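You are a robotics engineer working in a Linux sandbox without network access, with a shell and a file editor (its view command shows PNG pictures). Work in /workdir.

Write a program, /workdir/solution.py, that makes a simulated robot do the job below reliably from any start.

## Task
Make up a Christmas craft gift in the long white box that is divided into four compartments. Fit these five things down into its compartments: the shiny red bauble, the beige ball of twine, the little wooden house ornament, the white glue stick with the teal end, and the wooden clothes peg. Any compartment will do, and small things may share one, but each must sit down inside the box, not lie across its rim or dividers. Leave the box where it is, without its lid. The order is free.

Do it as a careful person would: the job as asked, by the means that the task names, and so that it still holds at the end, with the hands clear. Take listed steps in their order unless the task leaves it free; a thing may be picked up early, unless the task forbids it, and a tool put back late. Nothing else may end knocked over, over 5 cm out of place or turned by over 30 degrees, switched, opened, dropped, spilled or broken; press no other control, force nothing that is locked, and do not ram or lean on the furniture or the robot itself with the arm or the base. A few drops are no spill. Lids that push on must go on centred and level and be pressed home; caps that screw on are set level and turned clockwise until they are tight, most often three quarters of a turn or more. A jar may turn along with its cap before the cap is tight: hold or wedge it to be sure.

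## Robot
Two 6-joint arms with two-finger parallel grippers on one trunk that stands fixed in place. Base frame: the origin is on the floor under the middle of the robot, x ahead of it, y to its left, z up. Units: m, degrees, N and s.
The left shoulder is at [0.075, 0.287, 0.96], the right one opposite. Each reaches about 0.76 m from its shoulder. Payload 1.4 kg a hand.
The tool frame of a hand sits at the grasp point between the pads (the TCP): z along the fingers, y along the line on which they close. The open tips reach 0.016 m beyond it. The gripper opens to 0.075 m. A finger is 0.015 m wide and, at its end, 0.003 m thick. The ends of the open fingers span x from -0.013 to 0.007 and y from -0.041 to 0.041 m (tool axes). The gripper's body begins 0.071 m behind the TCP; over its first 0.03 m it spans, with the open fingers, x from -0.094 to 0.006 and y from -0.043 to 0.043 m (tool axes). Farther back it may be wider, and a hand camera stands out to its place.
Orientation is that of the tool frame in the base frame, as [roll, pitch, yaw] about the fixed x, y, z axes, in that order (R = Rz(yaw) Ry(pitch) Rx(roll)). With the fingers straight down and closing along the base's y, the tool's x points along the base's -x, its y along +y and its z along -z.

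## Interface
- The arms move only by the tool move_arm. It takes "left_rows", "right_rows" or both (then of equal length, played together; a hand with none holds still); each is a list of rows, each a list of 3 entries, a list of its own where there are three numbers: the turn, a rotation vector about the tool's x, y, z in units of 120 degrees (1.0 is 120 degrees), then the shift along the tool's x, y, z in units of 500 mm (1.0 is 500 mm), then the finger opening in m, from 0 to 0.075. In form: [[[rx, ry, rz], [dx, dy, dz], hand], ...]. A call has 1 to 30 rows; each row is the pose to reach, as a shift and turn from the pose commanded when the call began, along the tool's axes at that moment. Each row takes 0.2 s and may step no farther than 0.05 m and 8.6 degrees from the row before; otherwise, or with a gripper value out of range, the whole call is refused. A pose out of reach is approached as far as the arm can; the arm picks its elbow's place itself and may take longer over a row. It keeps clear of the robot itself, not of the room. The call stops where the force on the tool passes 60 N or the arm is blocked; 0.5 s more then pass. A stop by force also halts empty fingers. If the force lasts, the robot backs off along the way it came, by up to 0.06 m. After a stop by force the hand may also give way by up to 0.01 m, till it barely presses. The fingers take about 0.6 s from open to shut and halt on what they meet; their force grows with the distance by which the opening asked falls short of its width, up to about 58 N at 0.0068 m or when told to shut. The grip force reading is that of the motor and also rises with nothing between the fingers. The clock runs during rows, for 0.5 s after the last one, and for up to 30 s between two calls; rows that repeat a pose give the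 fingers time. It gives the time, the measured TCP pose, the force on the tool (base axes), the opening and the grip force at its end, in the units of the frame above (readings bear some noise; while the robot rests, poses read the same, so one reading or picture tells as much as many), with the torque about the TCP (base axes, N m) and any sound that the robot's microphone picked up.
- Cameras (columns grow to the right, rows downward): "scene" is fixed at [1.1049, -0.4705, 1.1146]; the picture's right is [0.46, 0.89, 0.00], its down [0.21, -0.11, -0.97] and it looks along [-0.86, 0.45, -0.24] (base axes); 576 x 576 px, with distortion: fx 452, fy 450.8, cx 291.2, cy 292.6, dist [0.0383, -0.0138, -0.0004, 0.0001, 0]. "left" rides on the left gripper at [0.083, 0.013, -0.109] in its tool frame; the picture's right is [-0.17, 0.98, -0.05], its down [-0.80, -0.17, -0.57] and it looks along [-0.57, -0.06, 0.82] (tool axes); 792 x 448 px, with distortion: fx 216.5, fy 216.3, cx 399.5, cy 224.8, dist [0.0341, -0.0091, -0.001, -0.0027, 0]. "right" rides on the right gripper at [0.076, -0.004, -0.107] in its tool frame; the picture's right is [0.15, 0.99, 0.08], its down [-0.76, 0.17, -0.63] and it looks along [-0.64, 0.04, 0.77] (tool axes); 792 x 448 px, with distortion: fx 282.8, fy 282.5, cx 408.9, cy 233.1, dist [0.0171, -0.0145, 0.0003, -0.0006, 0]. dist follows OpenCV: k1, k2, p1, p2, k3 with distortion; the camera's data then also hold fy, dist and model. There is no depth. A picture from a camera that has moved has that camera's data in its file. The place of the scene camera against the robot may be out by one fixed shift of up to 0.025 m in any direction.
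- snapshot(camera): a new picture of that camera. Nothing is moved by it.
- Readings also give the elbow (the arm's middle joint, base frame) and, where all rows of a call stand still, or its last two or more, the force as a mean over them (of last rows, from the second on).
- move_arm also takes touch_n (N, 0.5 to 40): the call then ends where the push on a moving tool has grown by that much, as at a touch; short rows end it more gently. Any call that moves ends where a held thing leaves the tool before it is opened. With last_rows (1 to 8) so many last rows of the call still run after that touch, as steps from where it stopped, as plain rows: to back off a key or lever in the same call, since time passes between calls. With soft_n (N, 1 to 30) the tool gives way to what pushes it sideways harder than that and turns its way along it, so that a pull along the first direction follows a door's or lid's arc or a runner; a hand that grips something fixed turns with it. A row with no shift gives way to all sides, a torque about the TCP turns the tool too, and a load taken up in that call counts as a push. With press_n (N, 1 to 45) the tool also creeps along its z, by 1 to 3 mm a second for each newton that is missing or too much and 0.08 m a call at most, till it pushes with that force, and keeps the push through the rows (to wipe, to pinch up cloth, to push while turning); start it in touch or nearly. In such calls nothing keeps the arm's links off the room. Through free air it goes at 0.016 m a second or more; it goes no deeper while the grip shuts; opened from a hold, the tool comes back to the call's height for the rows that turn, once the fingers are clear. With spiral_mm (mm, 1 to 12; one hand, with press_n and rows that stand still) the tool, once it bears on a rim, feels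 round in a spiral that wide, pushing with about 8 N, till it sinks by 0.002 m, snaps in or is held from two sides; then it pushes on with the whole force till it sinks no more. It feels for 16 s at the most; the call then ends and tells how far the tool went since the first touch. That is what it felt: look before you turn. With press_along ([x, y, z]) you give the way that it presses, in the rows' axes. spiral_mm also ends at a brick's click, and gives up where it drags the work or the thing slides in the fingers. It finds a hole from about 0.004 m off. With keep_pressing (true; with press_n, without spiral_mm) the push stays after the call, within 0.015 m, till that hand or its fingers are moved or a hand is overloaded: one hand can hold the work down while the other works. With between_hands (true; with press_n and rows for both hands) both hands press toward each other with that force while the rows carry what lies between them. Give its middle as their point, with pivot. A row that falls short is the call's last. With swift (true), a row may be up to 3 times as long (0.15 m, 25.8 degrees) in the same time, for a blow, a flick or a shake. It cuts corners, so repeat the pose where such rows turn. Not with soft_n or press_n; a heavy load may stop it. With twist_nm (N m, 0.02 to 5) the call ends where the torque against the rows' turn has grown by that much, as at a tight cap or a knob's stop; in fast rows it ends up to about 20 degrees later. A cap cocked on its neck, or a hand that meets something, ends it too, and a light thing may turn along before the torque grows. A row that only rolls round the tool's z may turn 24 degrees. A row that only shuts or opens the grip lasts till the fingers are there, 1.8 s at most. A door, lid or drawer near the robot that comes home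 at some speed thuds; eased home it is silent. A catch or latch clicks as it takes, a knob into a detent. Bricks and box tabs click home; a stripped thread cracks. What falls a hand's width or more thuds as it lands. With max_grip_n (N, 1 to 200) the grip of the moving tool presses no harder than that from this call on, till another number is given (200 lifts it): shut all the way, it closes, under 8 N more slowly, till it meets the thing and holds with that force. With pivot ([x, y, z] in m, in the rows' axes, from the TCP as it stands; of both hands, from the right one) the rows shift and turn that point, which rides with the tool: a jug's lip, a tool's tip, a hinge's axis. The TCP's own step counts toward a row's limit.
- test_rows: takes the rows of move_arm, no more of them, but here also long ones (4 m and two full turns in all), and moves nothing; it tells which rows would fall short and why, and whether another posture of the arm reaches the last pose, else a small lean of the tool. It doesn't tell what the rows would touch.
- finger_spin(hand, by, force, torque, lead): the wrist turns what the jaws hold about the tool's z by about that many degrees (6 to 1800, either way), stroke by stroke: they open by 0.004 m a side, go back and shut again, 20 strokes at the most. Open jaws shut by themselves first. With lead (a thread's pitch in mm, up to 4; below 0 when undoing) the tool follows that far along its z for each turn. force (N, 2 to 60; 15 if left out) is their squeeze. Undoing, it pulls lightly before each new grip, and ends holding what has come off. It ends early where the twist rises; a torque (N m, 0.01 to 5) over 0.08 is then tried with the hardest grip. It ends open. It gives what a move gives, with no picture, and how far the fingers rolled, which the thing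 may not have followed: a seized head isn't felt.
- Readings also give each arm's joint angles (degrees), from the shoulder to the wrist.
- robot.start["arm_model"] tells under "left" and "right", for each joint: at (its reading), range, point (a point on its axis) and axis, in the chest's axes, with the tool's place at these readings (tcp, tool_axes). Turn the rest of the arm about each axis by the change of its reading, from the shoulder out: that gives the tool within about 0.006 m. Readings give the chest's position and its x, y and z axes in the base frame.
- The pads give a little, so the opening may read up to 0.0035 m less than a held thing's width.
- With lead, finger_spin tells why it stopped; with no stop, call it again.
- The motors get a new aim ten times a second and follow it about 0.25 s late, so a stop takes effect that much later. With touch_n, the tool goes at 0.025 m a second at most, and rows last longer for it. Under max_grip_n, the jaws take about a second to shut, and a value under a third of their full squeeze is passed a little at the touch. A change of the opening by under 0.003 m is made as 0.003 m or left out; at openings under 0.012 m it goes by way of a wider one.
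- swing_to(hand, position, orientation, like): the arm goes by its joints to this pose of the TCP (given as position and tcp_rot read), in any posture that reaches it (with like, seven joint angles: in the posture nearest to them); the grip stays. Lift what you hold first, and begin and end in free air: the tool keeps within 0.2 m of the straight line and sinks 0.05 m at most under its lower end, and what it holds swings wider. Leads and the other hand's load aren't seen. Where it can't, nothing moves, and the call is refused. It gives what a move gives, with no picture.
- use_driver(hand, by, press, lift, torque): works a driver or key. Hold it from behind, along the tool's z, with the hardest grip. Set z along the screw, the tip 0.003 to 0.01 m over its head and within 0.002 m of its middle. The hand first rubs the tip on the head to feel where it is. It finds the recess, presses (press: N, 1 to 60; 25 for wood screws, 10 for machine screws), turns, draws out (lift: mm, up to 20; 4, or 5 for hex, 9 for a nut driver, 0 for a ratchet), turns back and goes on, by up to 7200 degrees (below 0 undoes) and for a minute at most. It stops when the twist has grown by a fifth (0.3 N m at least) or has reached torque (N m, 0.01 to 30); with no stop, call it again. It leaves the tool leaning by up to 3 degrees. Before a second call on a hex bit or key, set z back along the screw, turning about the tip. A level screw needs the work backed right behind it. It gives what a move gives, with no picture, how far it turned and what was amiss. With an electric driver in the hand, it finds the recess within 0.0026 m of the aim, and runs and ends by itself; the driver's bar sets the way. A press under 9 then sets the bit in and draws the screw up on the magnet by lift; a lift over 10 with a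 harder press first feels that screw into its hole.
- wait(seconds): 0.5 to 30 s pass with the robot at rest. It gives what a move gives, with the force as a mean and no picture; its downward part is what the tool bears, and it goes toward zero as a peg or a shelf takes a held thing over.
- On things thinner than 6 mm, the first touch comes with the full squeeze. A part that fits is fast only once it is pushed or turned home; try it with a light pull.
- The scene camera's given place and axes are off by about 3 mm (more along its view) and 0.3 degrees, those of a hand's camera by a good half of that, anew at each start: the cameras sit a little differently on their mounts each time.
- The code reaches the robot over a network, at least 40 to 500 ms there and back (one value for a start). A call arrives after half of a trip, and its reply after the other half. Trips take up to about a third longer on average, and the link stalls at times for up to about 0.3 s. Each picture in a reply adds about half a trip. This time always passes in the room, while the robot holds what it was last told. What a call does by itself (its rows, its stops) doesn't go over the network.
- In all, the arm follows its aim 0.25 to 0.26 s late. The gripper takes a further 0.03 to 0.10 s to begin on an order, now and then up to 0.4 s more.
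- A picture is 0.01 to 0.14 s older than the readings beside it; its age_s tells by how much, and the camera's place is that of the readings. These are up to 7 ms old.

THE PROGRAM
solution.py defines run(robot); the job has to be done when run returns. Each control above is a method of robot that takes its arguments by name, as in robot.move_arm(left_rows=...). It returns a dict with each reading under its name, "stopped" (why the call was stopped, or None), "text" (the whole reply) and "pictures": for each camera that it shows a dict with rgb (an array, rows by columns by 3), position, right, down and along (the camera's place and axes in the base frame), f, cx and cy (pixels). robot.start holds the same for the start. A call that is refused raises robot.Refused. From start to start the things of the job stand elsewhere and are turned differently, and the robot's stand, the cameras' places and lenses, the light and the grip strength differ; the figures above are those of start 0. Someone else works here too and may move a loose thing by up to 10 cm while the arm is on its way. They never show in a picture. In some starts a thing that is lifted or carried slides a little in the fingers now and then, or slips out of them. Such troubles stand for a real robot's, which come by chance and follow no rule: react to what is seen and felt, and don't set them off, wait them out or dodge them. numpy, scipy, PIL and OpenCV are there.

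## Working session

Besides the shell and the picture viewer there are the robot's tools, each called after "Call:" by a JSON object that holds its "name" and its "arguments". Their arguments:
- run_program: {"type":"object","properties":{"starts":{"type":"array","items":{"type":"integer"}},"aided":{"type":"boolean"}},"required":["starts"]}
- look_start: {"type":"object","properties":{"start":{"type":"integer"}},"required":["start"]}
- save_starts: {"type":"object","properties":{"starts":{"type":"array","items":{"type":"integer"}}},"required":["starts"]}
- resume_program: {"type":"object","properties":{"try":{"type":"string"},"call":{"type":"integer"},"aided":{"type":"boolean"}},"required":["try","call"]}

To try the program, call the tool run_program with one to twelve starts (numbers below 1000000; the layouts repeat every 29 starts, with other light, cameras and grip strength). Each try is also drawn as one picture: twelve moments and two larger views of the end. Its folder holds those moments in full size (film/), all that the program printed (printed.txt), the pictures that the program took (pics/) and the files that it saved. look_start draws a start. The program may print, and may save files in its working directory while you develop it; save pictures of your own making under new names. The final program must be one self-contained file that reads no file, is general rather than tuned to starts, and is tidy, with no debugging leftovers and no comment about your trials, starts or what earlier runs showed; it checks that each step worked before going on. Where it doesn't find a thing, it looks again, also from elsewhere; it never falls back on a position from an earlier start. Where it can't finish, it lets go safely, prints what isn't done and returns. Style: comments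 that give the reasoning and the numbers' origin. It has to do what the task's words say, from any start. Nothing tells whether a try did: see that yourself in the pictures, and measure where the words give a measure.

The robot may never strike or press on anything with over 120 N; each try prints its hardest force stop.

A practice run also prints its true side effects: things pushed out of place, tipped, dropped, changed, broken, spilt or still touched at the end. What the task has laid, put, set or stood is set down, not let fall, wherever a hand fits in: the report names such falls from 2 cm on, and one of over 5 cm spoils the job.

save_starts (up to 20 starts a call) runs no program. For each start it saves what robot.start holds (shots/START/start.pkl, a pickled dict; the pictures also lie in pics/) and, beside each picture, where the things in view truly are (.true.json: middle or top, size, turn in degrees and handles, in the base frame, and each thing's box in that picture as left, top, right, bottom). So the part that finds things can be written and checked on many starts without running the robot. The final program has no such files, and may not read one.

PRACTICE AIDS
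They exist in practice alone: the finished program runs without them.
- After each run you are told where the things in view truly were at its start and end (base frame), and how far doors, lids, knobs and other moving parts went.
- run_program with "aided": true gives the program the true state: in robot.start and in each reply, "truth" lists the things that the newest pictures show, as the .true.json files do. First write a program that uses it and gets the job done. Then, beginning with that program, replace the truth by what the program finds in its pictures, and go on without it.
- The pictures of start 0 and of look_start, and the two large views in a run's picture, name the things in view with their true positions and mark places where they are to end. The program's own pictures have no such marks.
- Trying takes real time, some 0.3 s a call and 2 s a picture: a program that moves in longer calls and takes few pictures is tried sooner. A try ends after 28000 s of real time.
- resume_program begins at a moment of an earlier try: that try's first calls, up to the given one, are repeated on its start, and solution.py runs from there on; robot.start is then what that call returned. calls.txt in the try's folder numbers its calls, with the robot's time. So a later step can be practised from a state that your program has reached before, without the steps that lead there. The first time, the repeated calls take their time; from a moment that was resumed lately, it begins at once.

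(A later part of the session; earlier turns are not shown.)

View /tmp/m.png

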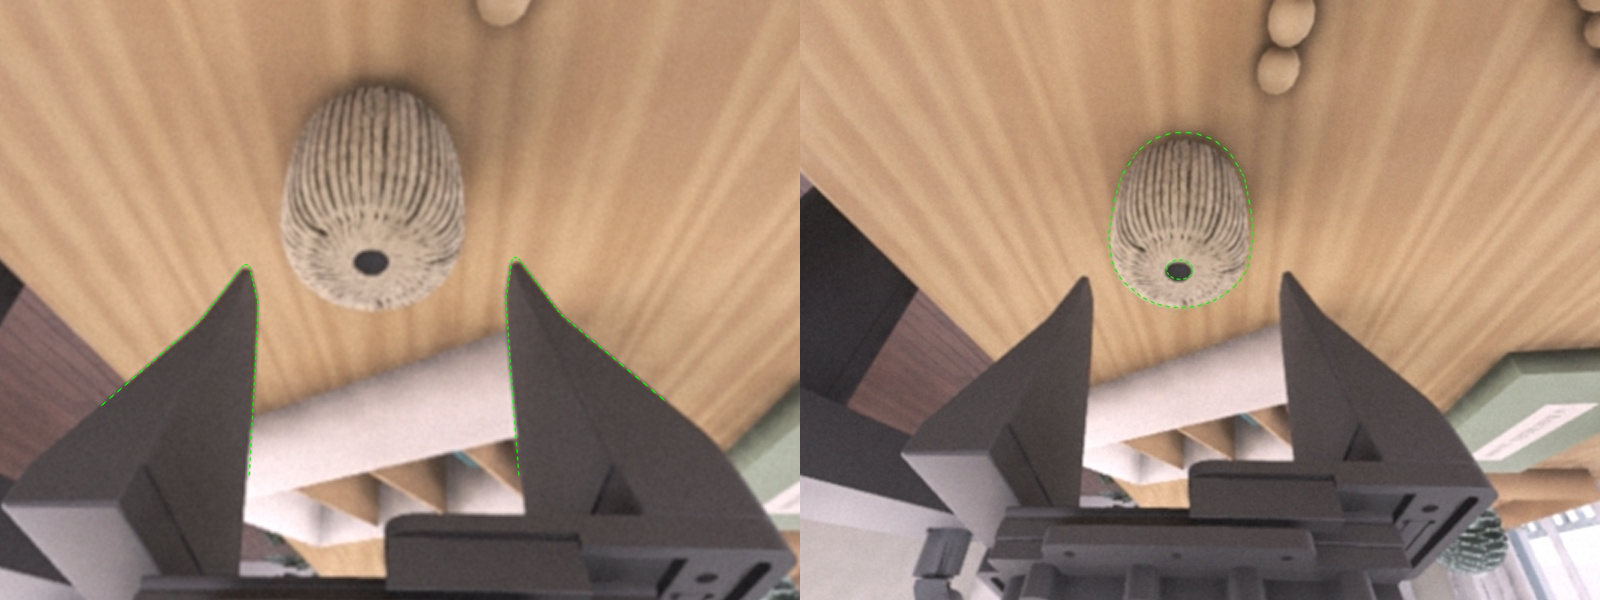

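```bash
cd /workdir && ls && wc -l parts/* && cat dev/build.sh && cat parts/80_job.py
```

```text
__pycache__
dev
log.txt
parts
pics
runs
shots
solution.py
start0
   14 parts/00_doc.py
  147 parts/10_kin.py
   80 parts/20_shape.py
  161 parts/25_things.py
  253 parts/30_view.py
  251 parts/40_find.py
  163 parts/50_calib.py
  202 parts/60_arm.py
  229 parts/70_plan.py
  402 parts/80_job.py
 1902 total
#!/bin/bash
# dev/build.sh [extra files]: solution.py = parts + extras
cd /workdir; cat parts/*.py "$@" > solution.py; python -m py_compile solution.py && wc -l solution.py


# --------------------------------------------------------------------- scene

TABLE = np.array([(0.25, -0.6), (0.8, 0.6)])  # the part of it that the arms can reach
# A thing seen from near by has a likeness of 0.75 to 1.6, a look-alike mostly under 0.55.
# Less will do to tell that it is still in its place, and a glimpse is worth a closer look.
SURE, LIKELY, STILL_THERE, FAINT = 0.75, 0.6, 0.45, 0.12
NEARBY = 20 * MM  # two sights of a thing that has not moved differ by 10 mm at the most


class Scene:
    """What the pictures have shown: each thing's pose, with the box's pose at that time."""

    def __init__(self, calibration):
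        self.calibration, self.places = calibration, {}

    def note(self, thing, where):
        self.places[thing] = where, self.calibration.box()

    def where(self, thing):
        """What lies in the box has gone along with it. What lies on the table only follows
        the box's height, by which the table's is known."""
        (where, then), now = self.places[thing], self.calibration.box()
        if slot_at((inverse(then) @ where)[:3, 3]) is None:
            return shifted(where, (now - then)[2, 3] * UP)
        return now @ inverse(then) @ where

    def in_box(self, thing):
        return inverse(self.calibration.box()) @ self.where(thing)

    def slot(self, thing):
        return slot_at(self.in_box(thing)[:3, 3]) if thing in self.places else None

    def bodies(self, but=None):
        return [(thing.body, self.where(thing)) for thing in self.places if thing is not but]

    def around(self, thing):
        return [balls_at(self.in_box(other), other.balls) for other in self.places
                if other is not thing]

    def seated(self, thing):
        """Whether a thing is down in a compartment: it reaches the lower half of it, and its
        body ends within 1 cm of the rim (the twine and the house are nearly as tall)."""
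        if self.slot(thing) is None:
            return False
        heights = apply(self.in_box(thing), thing.body.corners)[:, 2] / MM
        return heights.min() < DIVIDER_TOP / 2 and heights.max() < BOX_TOP + 10

    def look(self, arm, fingers=False):
        """Take a picture and learn from it how the hand holds its load."""
        view = arm.look()
        if fingers:
            self.calibration.sight_fingers(view)
        view.pose = self.calibration.eye(arm.hand)
        fingers = gripper_shape(view.gap), pose()
        if arm.load:
            if arm.load is not PEG:  # pegs differ too much in size to tell a slide by
                arm.grasp = in_hand(view, arm.load, arm.grasp, [fingers])
            view.blank(arm.load.body, arm.grasp)
        view.blank(*fingers)
        return view

    def watch(self, arm):
        """A picture, and whether it shows the box where it should be (None: it cannot tell)."""
        view = self.look(arm)
        return view, self.calibration.sight_box(view, self.bodies(arm.load))

    def candidates(self, thing, views, reach, others):
        """Batches of rough poses with their odds. The usual come first: where it was, and
        the usual way up on the table or the box's floor. A thing that has fallen may also
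        lie on another face, or across the dividers or the rim."""
        box = self.calibration.box()
        corners = TABLE if reach is None else self.where(thing)[:2, 3] + [[-reach], [reach]]
        middles = cells(*corners)
        beside = (abs(apply(inverse(box), middles)[:, :2]) - (BOX_X * MM, BOX_Y * MM)).max(1)
        for level in FLOOR, DIVIDER_TOP, BOX_TOP:
            for k, rests in enumerate(thing.rests):
                poses = search(views, thing, middles[(beside < CELL / 2) | (level == FLOOR)],
                               rests, box, level, others)
                if thing in self.places:
                    last = self.where(thing)
                    rest = rests[np.einsum("nij,ij->n", rests[:, :3, :3], last[:3, :3]).argmax()]
                    poses.append(resting(rest, last[:3, 3], box, level))
                yield (0.85 if k or level != FLOOR else 1), poses

    def find(self, thing, views, reach=None, least=LIKELY, enough=SURE):
        """Search views for a thing, within `reach` of its last place or on the whole table,
        till a likeness is enough. Returns the best one, and notes its place if over `least`."""
        for view in views:
            view.pose = self.calibration.camera(view)
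        box = self.calibration.box()
        others = [(BOX, box)] + self.bodies(thing)
        best, found = 0, None
        for odds, poses in self.candidates(thing, views, reach, others):
            for where in poses:
                where = refined(views, thing, where, others)
                score = odds * likeness(views, thing, where, others)
                if score > best:
                    best, found = score, where
            if best > enough:
                break
        if best > least:
            before = self.where(thing) if thing in self.places else None
            if thing is BAUBLE:
                found = with_loop(views, found, box, others, before)
            self.note(thing, found)
        return best

    def confirm(self, thing, views):
        """Whether views show a thing about where it is expected; they then correct its place."""
        return self.find(thing, views, NEARBY, STILL_THERE) > STILL_THERE


# ----------------------------------------------------------------------- job

# For the left hand (the right one mirrors them): x, y, z, tilt, heading. From 22 cm over
# the table the four lookouts show most of this arm's half of it twice or more.
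PARKED = 0.25, 0.48, 1.02, 0, 0
LOOKOUTS = [(0.34, 0.31, 0.99, 0, 0), (0.48, 0.32, 0.98, 10, 40),
            (0.52, 0.28, 0.98, 18, -5), (0.39, 0.07, 1.0, 0, 0)]
# For what they miss: lookouts farther out, and then nearer in and from the side.
ELSEWHERE = [
    [(0.42, 0.42, 1.0, 10, 10), (0.55, 0.17, 0.98, 22, 10), (0.46, 0.03, 0.98, 15, -40)],
    [(0.28, 0.42, 0.98, 0, 30), (0.3, 0.12, 0.98, 0, -60), (0.44, 0.16, 0.98, 5, -70)]]
FREE_AIR = (0.28, -0.48, 0), (0.6, 0.48, 2)  # between the trunk and the table's decorations
TRIES = 6  # for each thing
AWKWARD, HOPELESS = 10, 60  # risks that stand for an overlap of about 5 and 17 mm


def station(arm, x, y, z, tilt, heading):
    side = SIDE[arm.hand]
    return pointing(arm.hand, np.array([x, side * y, z]), tilt, side * heading)


class Job:
    def __init__(self, robot):
        self.calibration = Calibration(robot.start)
        self.scene = Scene(self.calibration)
        self.arms = {side: Arm(robot, hand, self.calibration) for hand, side in SIDE.items()}
        self.seeds, self.tries = {}, Counter()

    def park(self, but=None):
        for arm in self.arms.values():
            if arm is not but and norm(arm.miss(station(arm, *PARKED))[0]) > 0.04:
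                arm.travel(station(arm, *PARKED))

    def overlook(self, arm, lookouts):
        """Pictures from one arm's lookouts, and whether the box was found in them."""
        self.park(but=arm)
        views = []
        for lookout in lookouts:
            arm.travel(station(arm, *lookout))
            views.insert(0, self.scene.look(arm, fingers=not arm.load))
        return views, self.calibration.locate_box(views, self.scene.bodies(arm.load))

    def vantage(self, arm, thing, views):
        """The tool pose from which the camera sees most of a thing, and not as in `views`."""
        where, box = self.scene.where(thing), self.calibration.box()
        *offsets, tilt, heading = RANDOM.uniform(
            (-0.15, -0.15, 0.14, -15, -90), (0.15, 0.15, 0.22, 35, 90), (1500, 5)).T
        places = np.clip(np.transpose(offsets) + (*where[:2, 3], box[2, 3]), *FREE_AIR)
        tools = pointing(arm.hand, places, tilt, heading)
        joints = self.calibration.joints(arm.hand, tools)
        cameras = tools @ self.calibration.eye(arm.hand)
        eyes, points = cameras[:, None, :3, 3], apply(where, RANDOM.choice(thing.body.corners, 12))
        hidden = np.any([shape.hides(apply(inverse(at), points), apply(inverse(at), eyes))
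                         for shape, at in [(BOX, box)] + self.scene.bodies(thing)], 0)
        surroundings = apply(inverse(cameras), where[:3, 3] + 0.05 * CORE)
        framed = arm.view.shows(arm.view.pixels(surroundings))
        faults = (hidden.mean(1) + 2 * (~framed).mean(1) + 2 * norm(eyes[:, 0] - where[:3, 3])
                  + sum(ramp(norm(eyes[:, 0] - view.pose[:3, 3]), 0.08, 0) for view in views)
                  + 0.1 * norm(joints - arm.joints) + 5 * (within_reach(joints) < 2 * DEG))
        return tools[faults.argmin()]

    def look_for(self, arm, thing, just_set=False):
        """Find a thing at or near its last place, looking from up to three sides. Where it
        has just been set down, the compartment's walls may leave only a part of it to see."""
        self.park(but=arm)
        arm.opening, views = WIDEST, []
        for _ in range(3):
            arm.travel(self.vantage(arm, thing, views))
            views.append(self.scene.watch(arm)[0])
            # Someone may have moved it by 10 cm, or it has rolled.
            if any(self.scene.find(thing, views[-1:], reach, SURE) > SURE
                   for reach in (CELL, 3 * CELL)):
                return True
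        return (self.scene.find(thing, views, 4 * CELL) > LIKELY
                or just_set and any(self.scene.confirm(thing, [view]) for view in views))

    def recheck(self, arm, things):
        """See whether things in the box have been pushed aside; a hidden one keeps its place."""
        for thing in things:
            if self.scene.find(thing, [arm.view], CELL / 2, SURE) <= SURE:
                arm.travel(self.vantage(arm, thing, [arm.view]))
                self.scene.find(thing, [self.scene.watch(arm)[0]], 3 * CELL, SURE)

    def make_out(self, thing, views, enough):
        """Find a thing in views of the whole table; a doubtful find gets a closer look."""
        known = dict(self.scene.places)
        score = self.scene.find(thing, views, least=FAINT, enough=enough)
        if FAINT < score <= SURE:
            nearer = self.arms[1 if self.scene.where(thing)[1, 3] > 0 else -1]
            if not self.look_for(nearer, thing):
                self.scene.places = known
                return False
        return score > FAINT

    def survey(self, things):
        """Search the whole table for the box and these things, if need be from elsewhere."""
        # The plainest come first: once known, they cannot be taken for the others.
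        things = [thing for thing in (BAUBLE, GLUE, TWINE, HOUSE, PEG) if thing in things]
        box_seen = False
        for lookouts in LOOKOUTS, *ELSEWHERE:
            views, found = zip(*[self.overlook(arm, lookouts) for arm in self.arms.values()])
            if any(found):
                box_seen = True
                # At first, only the usual way up is worth the time.
                enough = FAINT if lookouts is LOOKOUTS else LIKELY
                things = [thing for thing in things
                          if not self.make_out(thing, sum(views, []), enough)]
                if not things:
                    return
        if not box_seen:
            raise Setback("the box is not to be seen")

    def plan(self, things):
        """The planner and way for the next of the things, leaving room for the others."""
        choices = []
        for thing in things:
            planner = Planner(self.calibration, thing, self.scene.where(thing),
                              self.scene.around(thing))
            ways = []
            for hand in SIDE:
                ways.append(planner.search(hand, self.seeds.get((thing, hand), np.zeros((0, 16)))))
                self.seeds[thing, hand] = ways[-1].genes
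            choices.append((planner, Way(*map(np.concatenate, zip(*ways)))))
        # What is awkward to get at waits till its neighbours are out of the way.
        choices.sort(key=lambda choice: max(choice[1].risk.min(), AWKWARD))
        planners, options = zip(*choices)
        first, *later = arrange(options)[1]
        planners[0].reserved = [way.coming for way in later]
        return planners[0], first

    def take(self, arm, planner, way):
        """Close in on a thing, looking at each stage, and grip it."""
        thing, views, poor_sight = planner.thing, [], False
        arm.opening = WIDEST
        arm.travel(way.pick @ pose(place=(0, 0, -0.14)))
        for looks in range(5):
            view = self.scene.watch(arm)[0]
            if self.scene.confirm(thing, [view]):
                views.append(view)
                self.scene.confirm(thing, views)  # all of them together place it best
            elif not poor_sight:
                # It has been moved, or glare or a neighbour spoils the view from this side.
                poor_sight = (self.look_for(arm, thing)
                              and norm((self.scene.where(thing) - planner.where)[:3, 3]) < NEARBY)
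                if not poor_sight:
                    raise Setback("it is not where it was")
            planner.where = self.scene.where(thing)
            way = planner.revise(arm.hand, way)
            arm.opening = way.opening
            top = apply(planner.where, thing.shape.corners)[:, 2].max()
            if arm.reach(drawn_back(way.pick, top + 30 * MM - way.pick[2, 3])) and looks:
                break
        arm.lower(way.pick)
        short = arm.miss(way.pick)[0]
        if max(norm(short[:2]), -short[2]) > 5 * MM:
            raise Setback("the fingers did not get down beside it")
        arm.grip(0, max_grip_n=thing.force)
        width = np.ptp(apply(way.grasp, thing.body.corners)[:, 1])
        if not -8 * MM < arm.gap - width < 5 * MM:  # the pads give by up to 3.5 mm
            arm.grip(way.opening)
            raise Setback("the fingers did not shut on it as they should")
        arm.load, arm.source = thing, arm.tool()
        arm.grasp = shifted(way.grasp, short @ way.pick[:3, :3] * (1, 0, 1))
        return way

    def line_up(self, arm, planner, way, aside):
        """Hold the load just over its compartment, and correct by what the camera shows of
        both till nothing is left to correct. Returns the way and the pose to let go at."""
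        limit = way.risk + AWKWARD
        for looks in range(6):
            place = self.calibration.box() @ shifted(way.spot, (aside, 0, 0)) @ inverse(arm.grasp)
            if arm.reach(arm.above(place, (BOX_TOP + 16) * MM)) and looks:
                return way, place
            lost = self.scene.watch(arm)[1] is False
            if lost and not self.overlook(arm, LOOKOUTS)[1]:
                raise Setback("the box is not where it was")
            planner.held, planner.around = (arm.grasp, arm.gap), self.scene.around(arm.load)
            way = planner.revise(arm.hand, way)
            if way.risk > limit:
                raise Setback("it does not fit in as it is held")
        raise Setback("it could not be lined up with its compartment")

    def set_down(self, arm, planner, way):
        """Lower the load into its compartment, and let go only once it is down. If it
        catches on an edge, the next tries aim a little to either side."""
        for aside in 0, 0, -4 * MM, 4 * MM:
            way, place = self.line_up(arm, planner, way, aside)
            arm.lower(place)
            where = arm.tool() @ arm.grasp
            lowest = apply(where, arm.load.body.corners)[:, 2].min() - self.calibration.box()[2, 3]
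            self.calibration.loosen_box(3, 1)  # a graze on the way down shifts the light box
            if lowest < FLOOR * MM + GENTLE_FALL or norm(arm.miss(place)[0]) < 4 * MM:
                self.scene.note(arm.load, where)
                self.let_go(arm)
                return
            arm.rise()
        raise Setback("it did not go down into its compartment")

    def let_go(self, arm):
        """Open just enough to be free of the load, and draw the fingers out."""
        holding, held, arm.load = arm.holds(), arm.gap, None
        # The fingers have little room if they open the compartment's narrow way.
        narrow = abs(arm.tool()[:3, 1] @ self.calibration.box()[:3, 0]) > 0.8
        for _ in range(4 if holding else 0):
            arm.release(held + RELEASE_PLAY + (0 if narrow else LEAST_GRIP_STEP))
            if narrow or arm.gap < arm.opening - 0.5 * MM:
                # Fingers that have opened against two walls would lift the box with them.
                arm.release(arm.gap - LEAST_GRIP_STEP)
            # The pads spring back by 2 mm, and a thing that has settled may take more room.
            if arm.gap > held + 3 * MM and arm.squeeze < 2:
                break
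            arm.lift(drawn_back(arm.tool(), 6 * MM))
        arm.lift(drawn_back(arm.tool(), 45 * MM))
        arm.rise()

    def come_clear(self, arm):
        """After a setback: put what is still held back where it came from, and rise."""
        if arm.load:
            arm.release(0)  # fingers that have only just lost it need time to shut
        if arm.holds():
            with suppress(Setback):
                arm.travel(arm.source)
                arm.lower(arm.source)
        if arm.load:
            self.scene.note(arm.load, arm.tool() @ arm.grasp)
        self.let_go(arm)

    def attempt(self, things):
        """Try to put the next of the things in, and see where it is afterwards."""
        planner, way = self.plan(things)
        thing, arm = planner.thing, self.arms[way.side]
        self.tries[thing] += 1
        self.park(but=arm)
        try:
            if way.risk > HOPELESS:
                raise Setback("there is no safe way to take it and put it in")
            self.set_down(arm, planner, self.take(arm, planner, way))
        except Setback as setback:
            print(f"The {thing.name}: {setback}.")
            self.come_clear(arm)
        if not self.look_for(arm, thing, just_set=self.scene.seated(thing)):
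            # What was let go at a compartment's floor may just be hidden by its walls.
            if not self.scene.seated(thing):
                del self.scene.places[thing]
            self.survey([thing])
        elif self.scene.seated(thing):
            # It may have shifted its neighbours; after the last thing, all get a look.
            others = [other for other in THINGS if other is not thing and self.scene.seated(other)]
            near = [other for other in others if self.scene.slot(other) == self.scene.slot(thing)]
            self.recheck(arm, near if self.undone() else others)

    def undone(self):
        return [thing for thing in THINGS if not self.scene.seated(thing)]

    def do(self):
        wanted = self.undone()
        for _ in range(2):  # what was not found may show once the others are out of the way
            if wanted:
                self.survey(wanted)
            while things := [thing for thing in self.undone()
                             if thing in self.scene.places and self.tries[thing] < TRIES]:
                self.attempt(things)
            wanted = [thing for thing in THINGS if thing not in self.scene.places]

    def stand_back(self):
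        """End with both hands empty and clear of the work."""
        for arm in self.arms.values():
            with suppress(Setback):
                if arm.load:
                    self.come_clear(arm)
        with suppress(Setback):
            self.park()


def run(robot):
    job = Job(robot)
    for _ in range(3):
        try:
            job.do()
            break
        except (Setback, ValueError, IndexError) as trouble:  # the last two: a degenerate sight
            print(f"Starting afresh: {trouble}.")
        finally:
            job.stand_back()
    for thing in job.undone():
        print(f"Not done: the {thing.name} is not in the box.")
    if not job.undone():
        print("All five things sit in the box's compartments.")
```

```bash
cd /workdir && cat parts/40_find.py
```

```text
# ------------------------------------------------------------ finding things

EYESHOT = 0.62  # farther off, a thing is a smudge
CELL = 42 * MM  # a square this small looks the same all over; it is searched in 3 mm steps


def resting_spread(where, height=0.3, lean=0.1):
    """Covariance for a thing that may slide and turn on a level top."""
    return covariance(np.array([6, 6, height]), np.array([lean, lean, 8]),
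                      pose(where[:3, :3].T))


def peg_face():
    """Points on the peg's face, in rows across it, and their pattern: two light legs on a
    duller ground, with the dark slit, notch and spring and the shaded fork between them."""
    x, y, z = grid(np.arange(-31, 32, 2), np.arange(-6, 7) * 1.4, [4]).T
    half = np.interp(x, [-36, -6, -2, 2, 7, 11, 15], [5.2, 1, 2.5, 0.7, 0.7, 2.5, 0.7])
    slit = ramp(half - y, -1.2, 1.2) - ramp(-half - y, -1.2, 1.2)
    wood = ramp(np.interp(x, [-36, 36], [6.6, 5.5]) - abs(y), -1.2, 1.2)
    return np.c_[x, y, z], wood - slit * np.interp(x, [-36, -10], [1.3, 2])


def peg_back():
    """The same for the back of a leg, a plain light bar; some rows run over its ends."""
    row = np.arange(-6, 7) * 1.4
    ends = [grid(np.linspace(-3, 3, 5), [6], end + row)[:, ::-1] for end in (-36, 36)]
    x, y, z = np.vstack([grid(np.arange(-30, 31, 3), [6], row), *ends]).T
    return np.c_[x, y, z], ramp(5 - abs(z), -1.2, 1.2) * ramp(36 - abs(x), -3, 3)


def shows_back(thing, poses):
    return thing is PEG and poses[0, 2, 1] > 0.7


def match_peg(view, poses, shifts, others):
    """Like View.match, but by the pattern on top: wood on wood has too faint an outline."""
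    back = shows_back(PEG, poses)
    points, pattern = peg_back() if back else peg_face()
    # What the table's grain correlates with, what a peg does, and the grey levels that
    # count for nothing: streaks of grain come much nearer to the plain back than to the face.
    grain, peg, faint = (0.5, 0.85, 4) if back else (0.25, 0.75, 0)
    pattern = np.float32(pattern).reshape(-1, 13, 1)
    points = apply(inverse(view.pose) @ poses, points * MM).reshape(-1, 3)
    index = view.slid(points, shifts).reshape(len(poses), *pattern.shape[:2], -1)
    shown = view.usable.ravel()[index] * view.unhidden(points, others).reshape(-1, *pattern.shape)
    # Each row is taken against its own mean, so that a shadow may fall across the peg.
    count = np.float32(shown.sum(2, keepdims=True) + 1e-3)
    a, b = (shown * (values - (values * shown).sum(2, keepdims=True) / count)
            for values in (view.colour("warmth")[index], pattern))
    power = (a * a + faint ** 2 * shown).sum((1, 2)) * (b * b).sum((1, 2))
    correlation = (a * b).sum((1, 2)) / np.sqrt(power + 1)
    # Less than half of the pattern, or one seen edge on, tells nothing.
    square = unit((view.pose - poses)[:, :3, 3])[:, 2:]
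    seen = ramp(shown.mean((1, 2)), 0.4, 0.8) * ramp(square, 0.15, 0.5)
    return np.maximum(correlation - grain, 0) / (peg - grain) * seen, seen


def colour_agreement(views, thing, poses, shifts, others=()):
    """0 to 1, by that colour of the thing which the views bear out least."""
    shares = []
    for colour, inside in thing.colours.items():
        if colour == "wood" or not shows_back(thing, poses):
            right, shown = sum(view.tint(colour, inside, poses, shifts, others) for view in views)
            shares.append((right + 0.1) / (shown + 0.2))
    return ramp(np.min(shares, 0), 0.05, 0.7)


# A wooden colour and an outline also turn up in clutter. What tells these two things is a
# small mark, the twine's dark core and the house's loop: its kind of line, blur and usual score.
MARKS = {TWINE: (View.edges, 0.8, 0.55), HOUSE: (View.threads, 1.5, 0.18)}


def mark_agreement(view, thing, where, shifts, others):
    """1 if the thing's mark shows, 0.3 if it ought to and does not, about 0.7 if it is hidden."""
    kind, blur, usual = MARKS[thing]
    score, seen = view.match(Shape(thing.shape.parts[-1]), where[None], shifts, blur,
                             [*others, (thing.body, where)], kind)
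    return np.interp((score.max() / usual + 0.1) / (seen.mean() + 0.15), (0.1, 1), (0.3, 1))


def likeness(views, thing, where, others=()):
    """How well the views bear out a thing at a pose (about 1 for a good sight). Both
    form and colours have to agree. Each view may be out by 2 mm, which is how well
    the cameras' places are known."""
    shifts = grid(*[np.arange(-2, 3) * MM] * 2, [0])
    total = seen = 0.0
    for view in views:
        colours = colour_agreement([view], thing, where[None], shifts, others)
        if thing is PEG:
            form, share = match_peg(view, where[None], shifts, others)
            colours = (1 + colours) / 2  # its pattern tells more than its tiny spring does
        else:
            form, share = view.match(thing.body, where[None], shifts, 0.8, others)
            form /= thing.outline
        if thing in MARKS:
            form *= mark_agreement(view, thing, where, shifts, others)
        near = ramp(norm((where - view.pose)[:3, 3]), EYESHOT, 0.7 * EYESHOT)
        total += near * (form * colours).max()
        seen += near * share.mean()
    # A mere glimpse must not count for as much as a full sight.
    count = min(len(views), 5)
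    return total / (max(seen, 0.3 * count, 0.5) + 0.1 * count)


def refined(views, thing, where, others):
    """The pose, near a rough one, at which a resting thing fits the views best."""
    if thing is not PEG:
        return fit(views, thing.body, where, resting_spread(where, 1.5), (2, 1.5, 1, 1),
                   others=others)[0]
    for step in 1.5, 0.5:
        poses = pose(about(2, np.arange(-3, 4) * 2 * step * DEG) @ where[:3, :3], where[:3, 3])
        shifts = grid(*[np.arange(-3, 4) * step * MM] * 2, [0])
        score = sum(match_peg(view, poses, shifts, others)[0]
                    / norm((where - view.pose)[:3, 3]) ** 2 for view in views)
        k, j = np.unravel_index(score.argmax(), score.shape)
        where = shifted(poses[k], shifts[j])
    return where


def cells(low, high):
    """The middles of the squares that cover the room between two corners on the table."""
    count = np.ceil((high - low) / CELL)
    return grid(*[(a + b) / 2 + (np.arange(n) - (n - 1) / 2) * CELL
                  for a, b, n in zip(low, high, count)], [0])


def resting(rest, place, box, level):
    """A way of lying, moved to a place: on the table, or `level` mm high within the box."""
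    inside = slot_at(apply(inverse(box), place[None])[0]) is not None
    return shifted(rest, (*place[:2], box[2, 3] + inside * level * MM))


def in_wall(balls, poses, box):
    """Which poses round one place put balls well into a wall. Nothing can lie there,
    though the box's straight edges fit many an outline."""
    spots = inverse(box) @ poses
    return box_room(balls_at(spots, balls), slot_at(spots[0, :3, 3])) < -7 * MM


def search(views, thing, middles, rests, box, level, others):
    """Rough poses at which a thing may lie in some cells, best first."""
    offsets = (np.arange(14) - 6.5) * CELL / 14
    shifts = grid(offsets, offsets, [0])
    peaks = []
    for middle in middles:
        poses = resting(rests, middle, box, level)
        spots = poses[0, :3, 3] + shifts[::13]
        near = [view for view in views if norm(spots - view.pose[:3, 3]).max() < EYESHOT
                and view.has_in_sight(apply(inverse(view.pose), spots), others).any()]
        agreement = colour_agreement(near, thing, poses, shifts) if near else np.zeros(1)
        if agreement.max() < 0.3:
            continue
        edges, seen = np.sum([view.match(thing.body, poses, shifts, 1.3) for view in near], 0)
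        score = agreement * edges / (seen + 0.25 * min(len(views), 5))
        for _ in range(2):
            k, j = np.unravel_index(score.argmax(), score.shape)
            peaks.append((score[k, j], resting(rests[k], middle + shifts[j], box, level)))
            # The runner-up has to differ: an outline may fit both ways round.
            alike = np.einsum("nij,ij->n", poses[:, :3, :3], poses[k, :3, :3]) > 2
            score[np.ix_(alike, norm(shifts - shifts[j]) < 15 * MM)] = -1
    peaks.sort(key=lambda peak: -peak[0])
    peaks = [where for _, where in peaks if not in_wall(thing.bulk, where[None], box)][:40]
    return sorted(peaks, key=lambda where: -likeness(views, thing, where, others))[:8]


def loop_match(view, poses, blur, others=()):
    """How well the bauble's cap and its loop of thread show, for poses round one middle.
    What is hidden counts for nothing, what ought to show and does not against."""
    shifts = np.vstack([np.zeros(3), 1.5 * MM * CORE])
    others = [*others, (BAUBLE.body, poses[0])]
    cap, loop = map(Shape, BAUBLE.shape.parts[1:])
    thread, thread_seen = view.match(loop, poses, shifts, blur, others, View.threads)
    edges, cap_seen = view.match(cap, poses, shifts, blur / 2, others)
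    brass, shown = view.tint("wood", (3 * CORE + (30, 0, 0)) * MM, poses, shifts, others)
    # Edge on, both sides of the loop would score on one and the same line.
    square = ramp(abs(unit((inverse(poses) @ view.pose)[:, :3, 3])[:, 2:]), -0.25, 0.35)
    return (blur * (thread * square + 0.35 * edges * brass / (shown + 0.1))
            - 0.1 * thread_seen - 0.05 * cap_seen).max(1)


def with_loop(views, where, box, others, before):
    """The bauble's pose, turned so that its loop lies where the views show it. In doubt it
    points the way it did before, and lies low: at a dip of 22 degrees it is on the ground."""
    views = [view.without_edges(BOX, box) for view in views]  # they look like threads
    heading, dip, roll = DEG * grid(np.arange(0, 360, 8), np.arange(-82, 23, 8), (0, 45, 90, 135)).T
    turns = about(2, heading) @ about(1, dip) @ about(0, roll)
    for blur in 4, 3, 2, 1.5, 1.5:
        poses = pose(turns, where[:3, 3])
        score = np.concatenate([sum(loop_match(view, some, blur, others) for view in views)
                                for some in np.split(poses, len(poses) // 60)])
        score -= len(views) * (0.06 * ramp(turns[:, 2, 0], 0.25, 0.7)
                               + in_wall(BAUBLE.loop, poses, box))
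        if before is not None and norm((before - where)[:3, 3]) < 20 * MM:
            score += 0.1 * ramp(turns[:, :, 0] @ before[:3, 0], 0.8, 1)
        best = turns[np.argsort(-score)[:24]]
        tries = np.linspace(0, 2 * blur * DEG, 480)[:, None] * RANDOM.normal(0, (3, 1, 1), (480, 3))
        turns = np.tile(best, (20, 1, 1)) @ turn(tries)
    return pose(best[0], where[:3, 3])


def in_hand(view, thing, grasp, fingers):
    """A held thing's pose in the tool's frame, in which the view has to be given. Between
    the pads it can slide, and turn about y. Its depth shows only by its size, and not as
    well as it is known from the pick."""
    ray = unit((grasp - view.pose)[:3, 3] * (1, 0, 1))
    axes = np.array([np.cross((0, 1, 0), ray), (0, 1, 0), ray])
    angles = np.arange(-30, 31, 5) * DEG
    shifts = grid(np.arange(-15, 16, 1.5), (-1.5, 0, 1.5), [0]) @ axes * MM
    poses = pose(about(1, angles) @ grasp[:3, :3], grasp[:3, 3])
    edges, seen = view.match(thing.body, poses, shifts, 1.5, fingers)
    # Of equal fits, the one nearest to the last known grasp counts.
    score = edges / (seen + 0.1) * (1 - 0.3 * abs(angles)[:, None] - 10 * norm(shifts))
    k, j = np.unravel_index(score.argmax(), score.shape)
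    spread = covariance((4, 1, 1), (2, 6, 2), pose((axes @ grasp[:3, :3]).T))
    fits = [fit([view], thing.body, start, spread, expected=grasp, others=fingers)[0]
            for start in (grasp, shifted(poses[k], shifts[j]))]
    edges, seen = view.match(thing.body, np.array(fits), blur=0.8, others=fingers)
    score = np.ravel(edges / (seen + 0.1)) / thing.outline
    found = fits[score.argmax()] if score.max() > 0.4 else grasp
    if thing is BAUBLE:  # only its loop shows how it is turned
        angles = np.arange(-50, 51, 2) * DEG
        poses = pose(about(1, angles) @ grasp[:3, :3], found[:3, 3])
        score = loop_match(view, poses, 3, fingers) - 0.1 * ramp(abs(angles), 0, 15 * DEG)
        return poses[score.argmax()]
    return found


# The outline of the true box scores 0.45 to 0.6 of what is in sight, false ones under 0.35.
BOX_CLEAR, BOX_FAINT = 0.45, 0.36
BoxFit = namedtuple("BoxFit", "score clarity seen known")


def likeliest(view, poses, shifts, count):
    """Those few of the poses, each at its best shift, at which the box fits roughly."""
    scores = np.vstack([view.match(BOX, poses[k:k + 50], shifts, 3)[0]
                        for k in range(0, len(poses), 50)])
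    best = np.argsort(-scores.max(1))[:count]
    return shifted(poses[best], shifts[scores[best].argmax(1)])


def fit_box(view, starts, spread, expected, others):
    """The best fit of the box from some starting poses; `seen` is in the camera's frame."""
    fits = []
    for start in starts:
        where, known = fit([view], BOX, start, spread, (6, 4, 4, 3, 3, 2, 2, 1.5, 1, 1, 1),
                           expected, others)
        score, share = np.ravel(view.match(BOX, where[None], others=others))
        fits.append(BoxFit(score, score / (share + 0.01), inverse(view.pose) @ where, known))
    return max(fits, key=lambda found: found.score)
```

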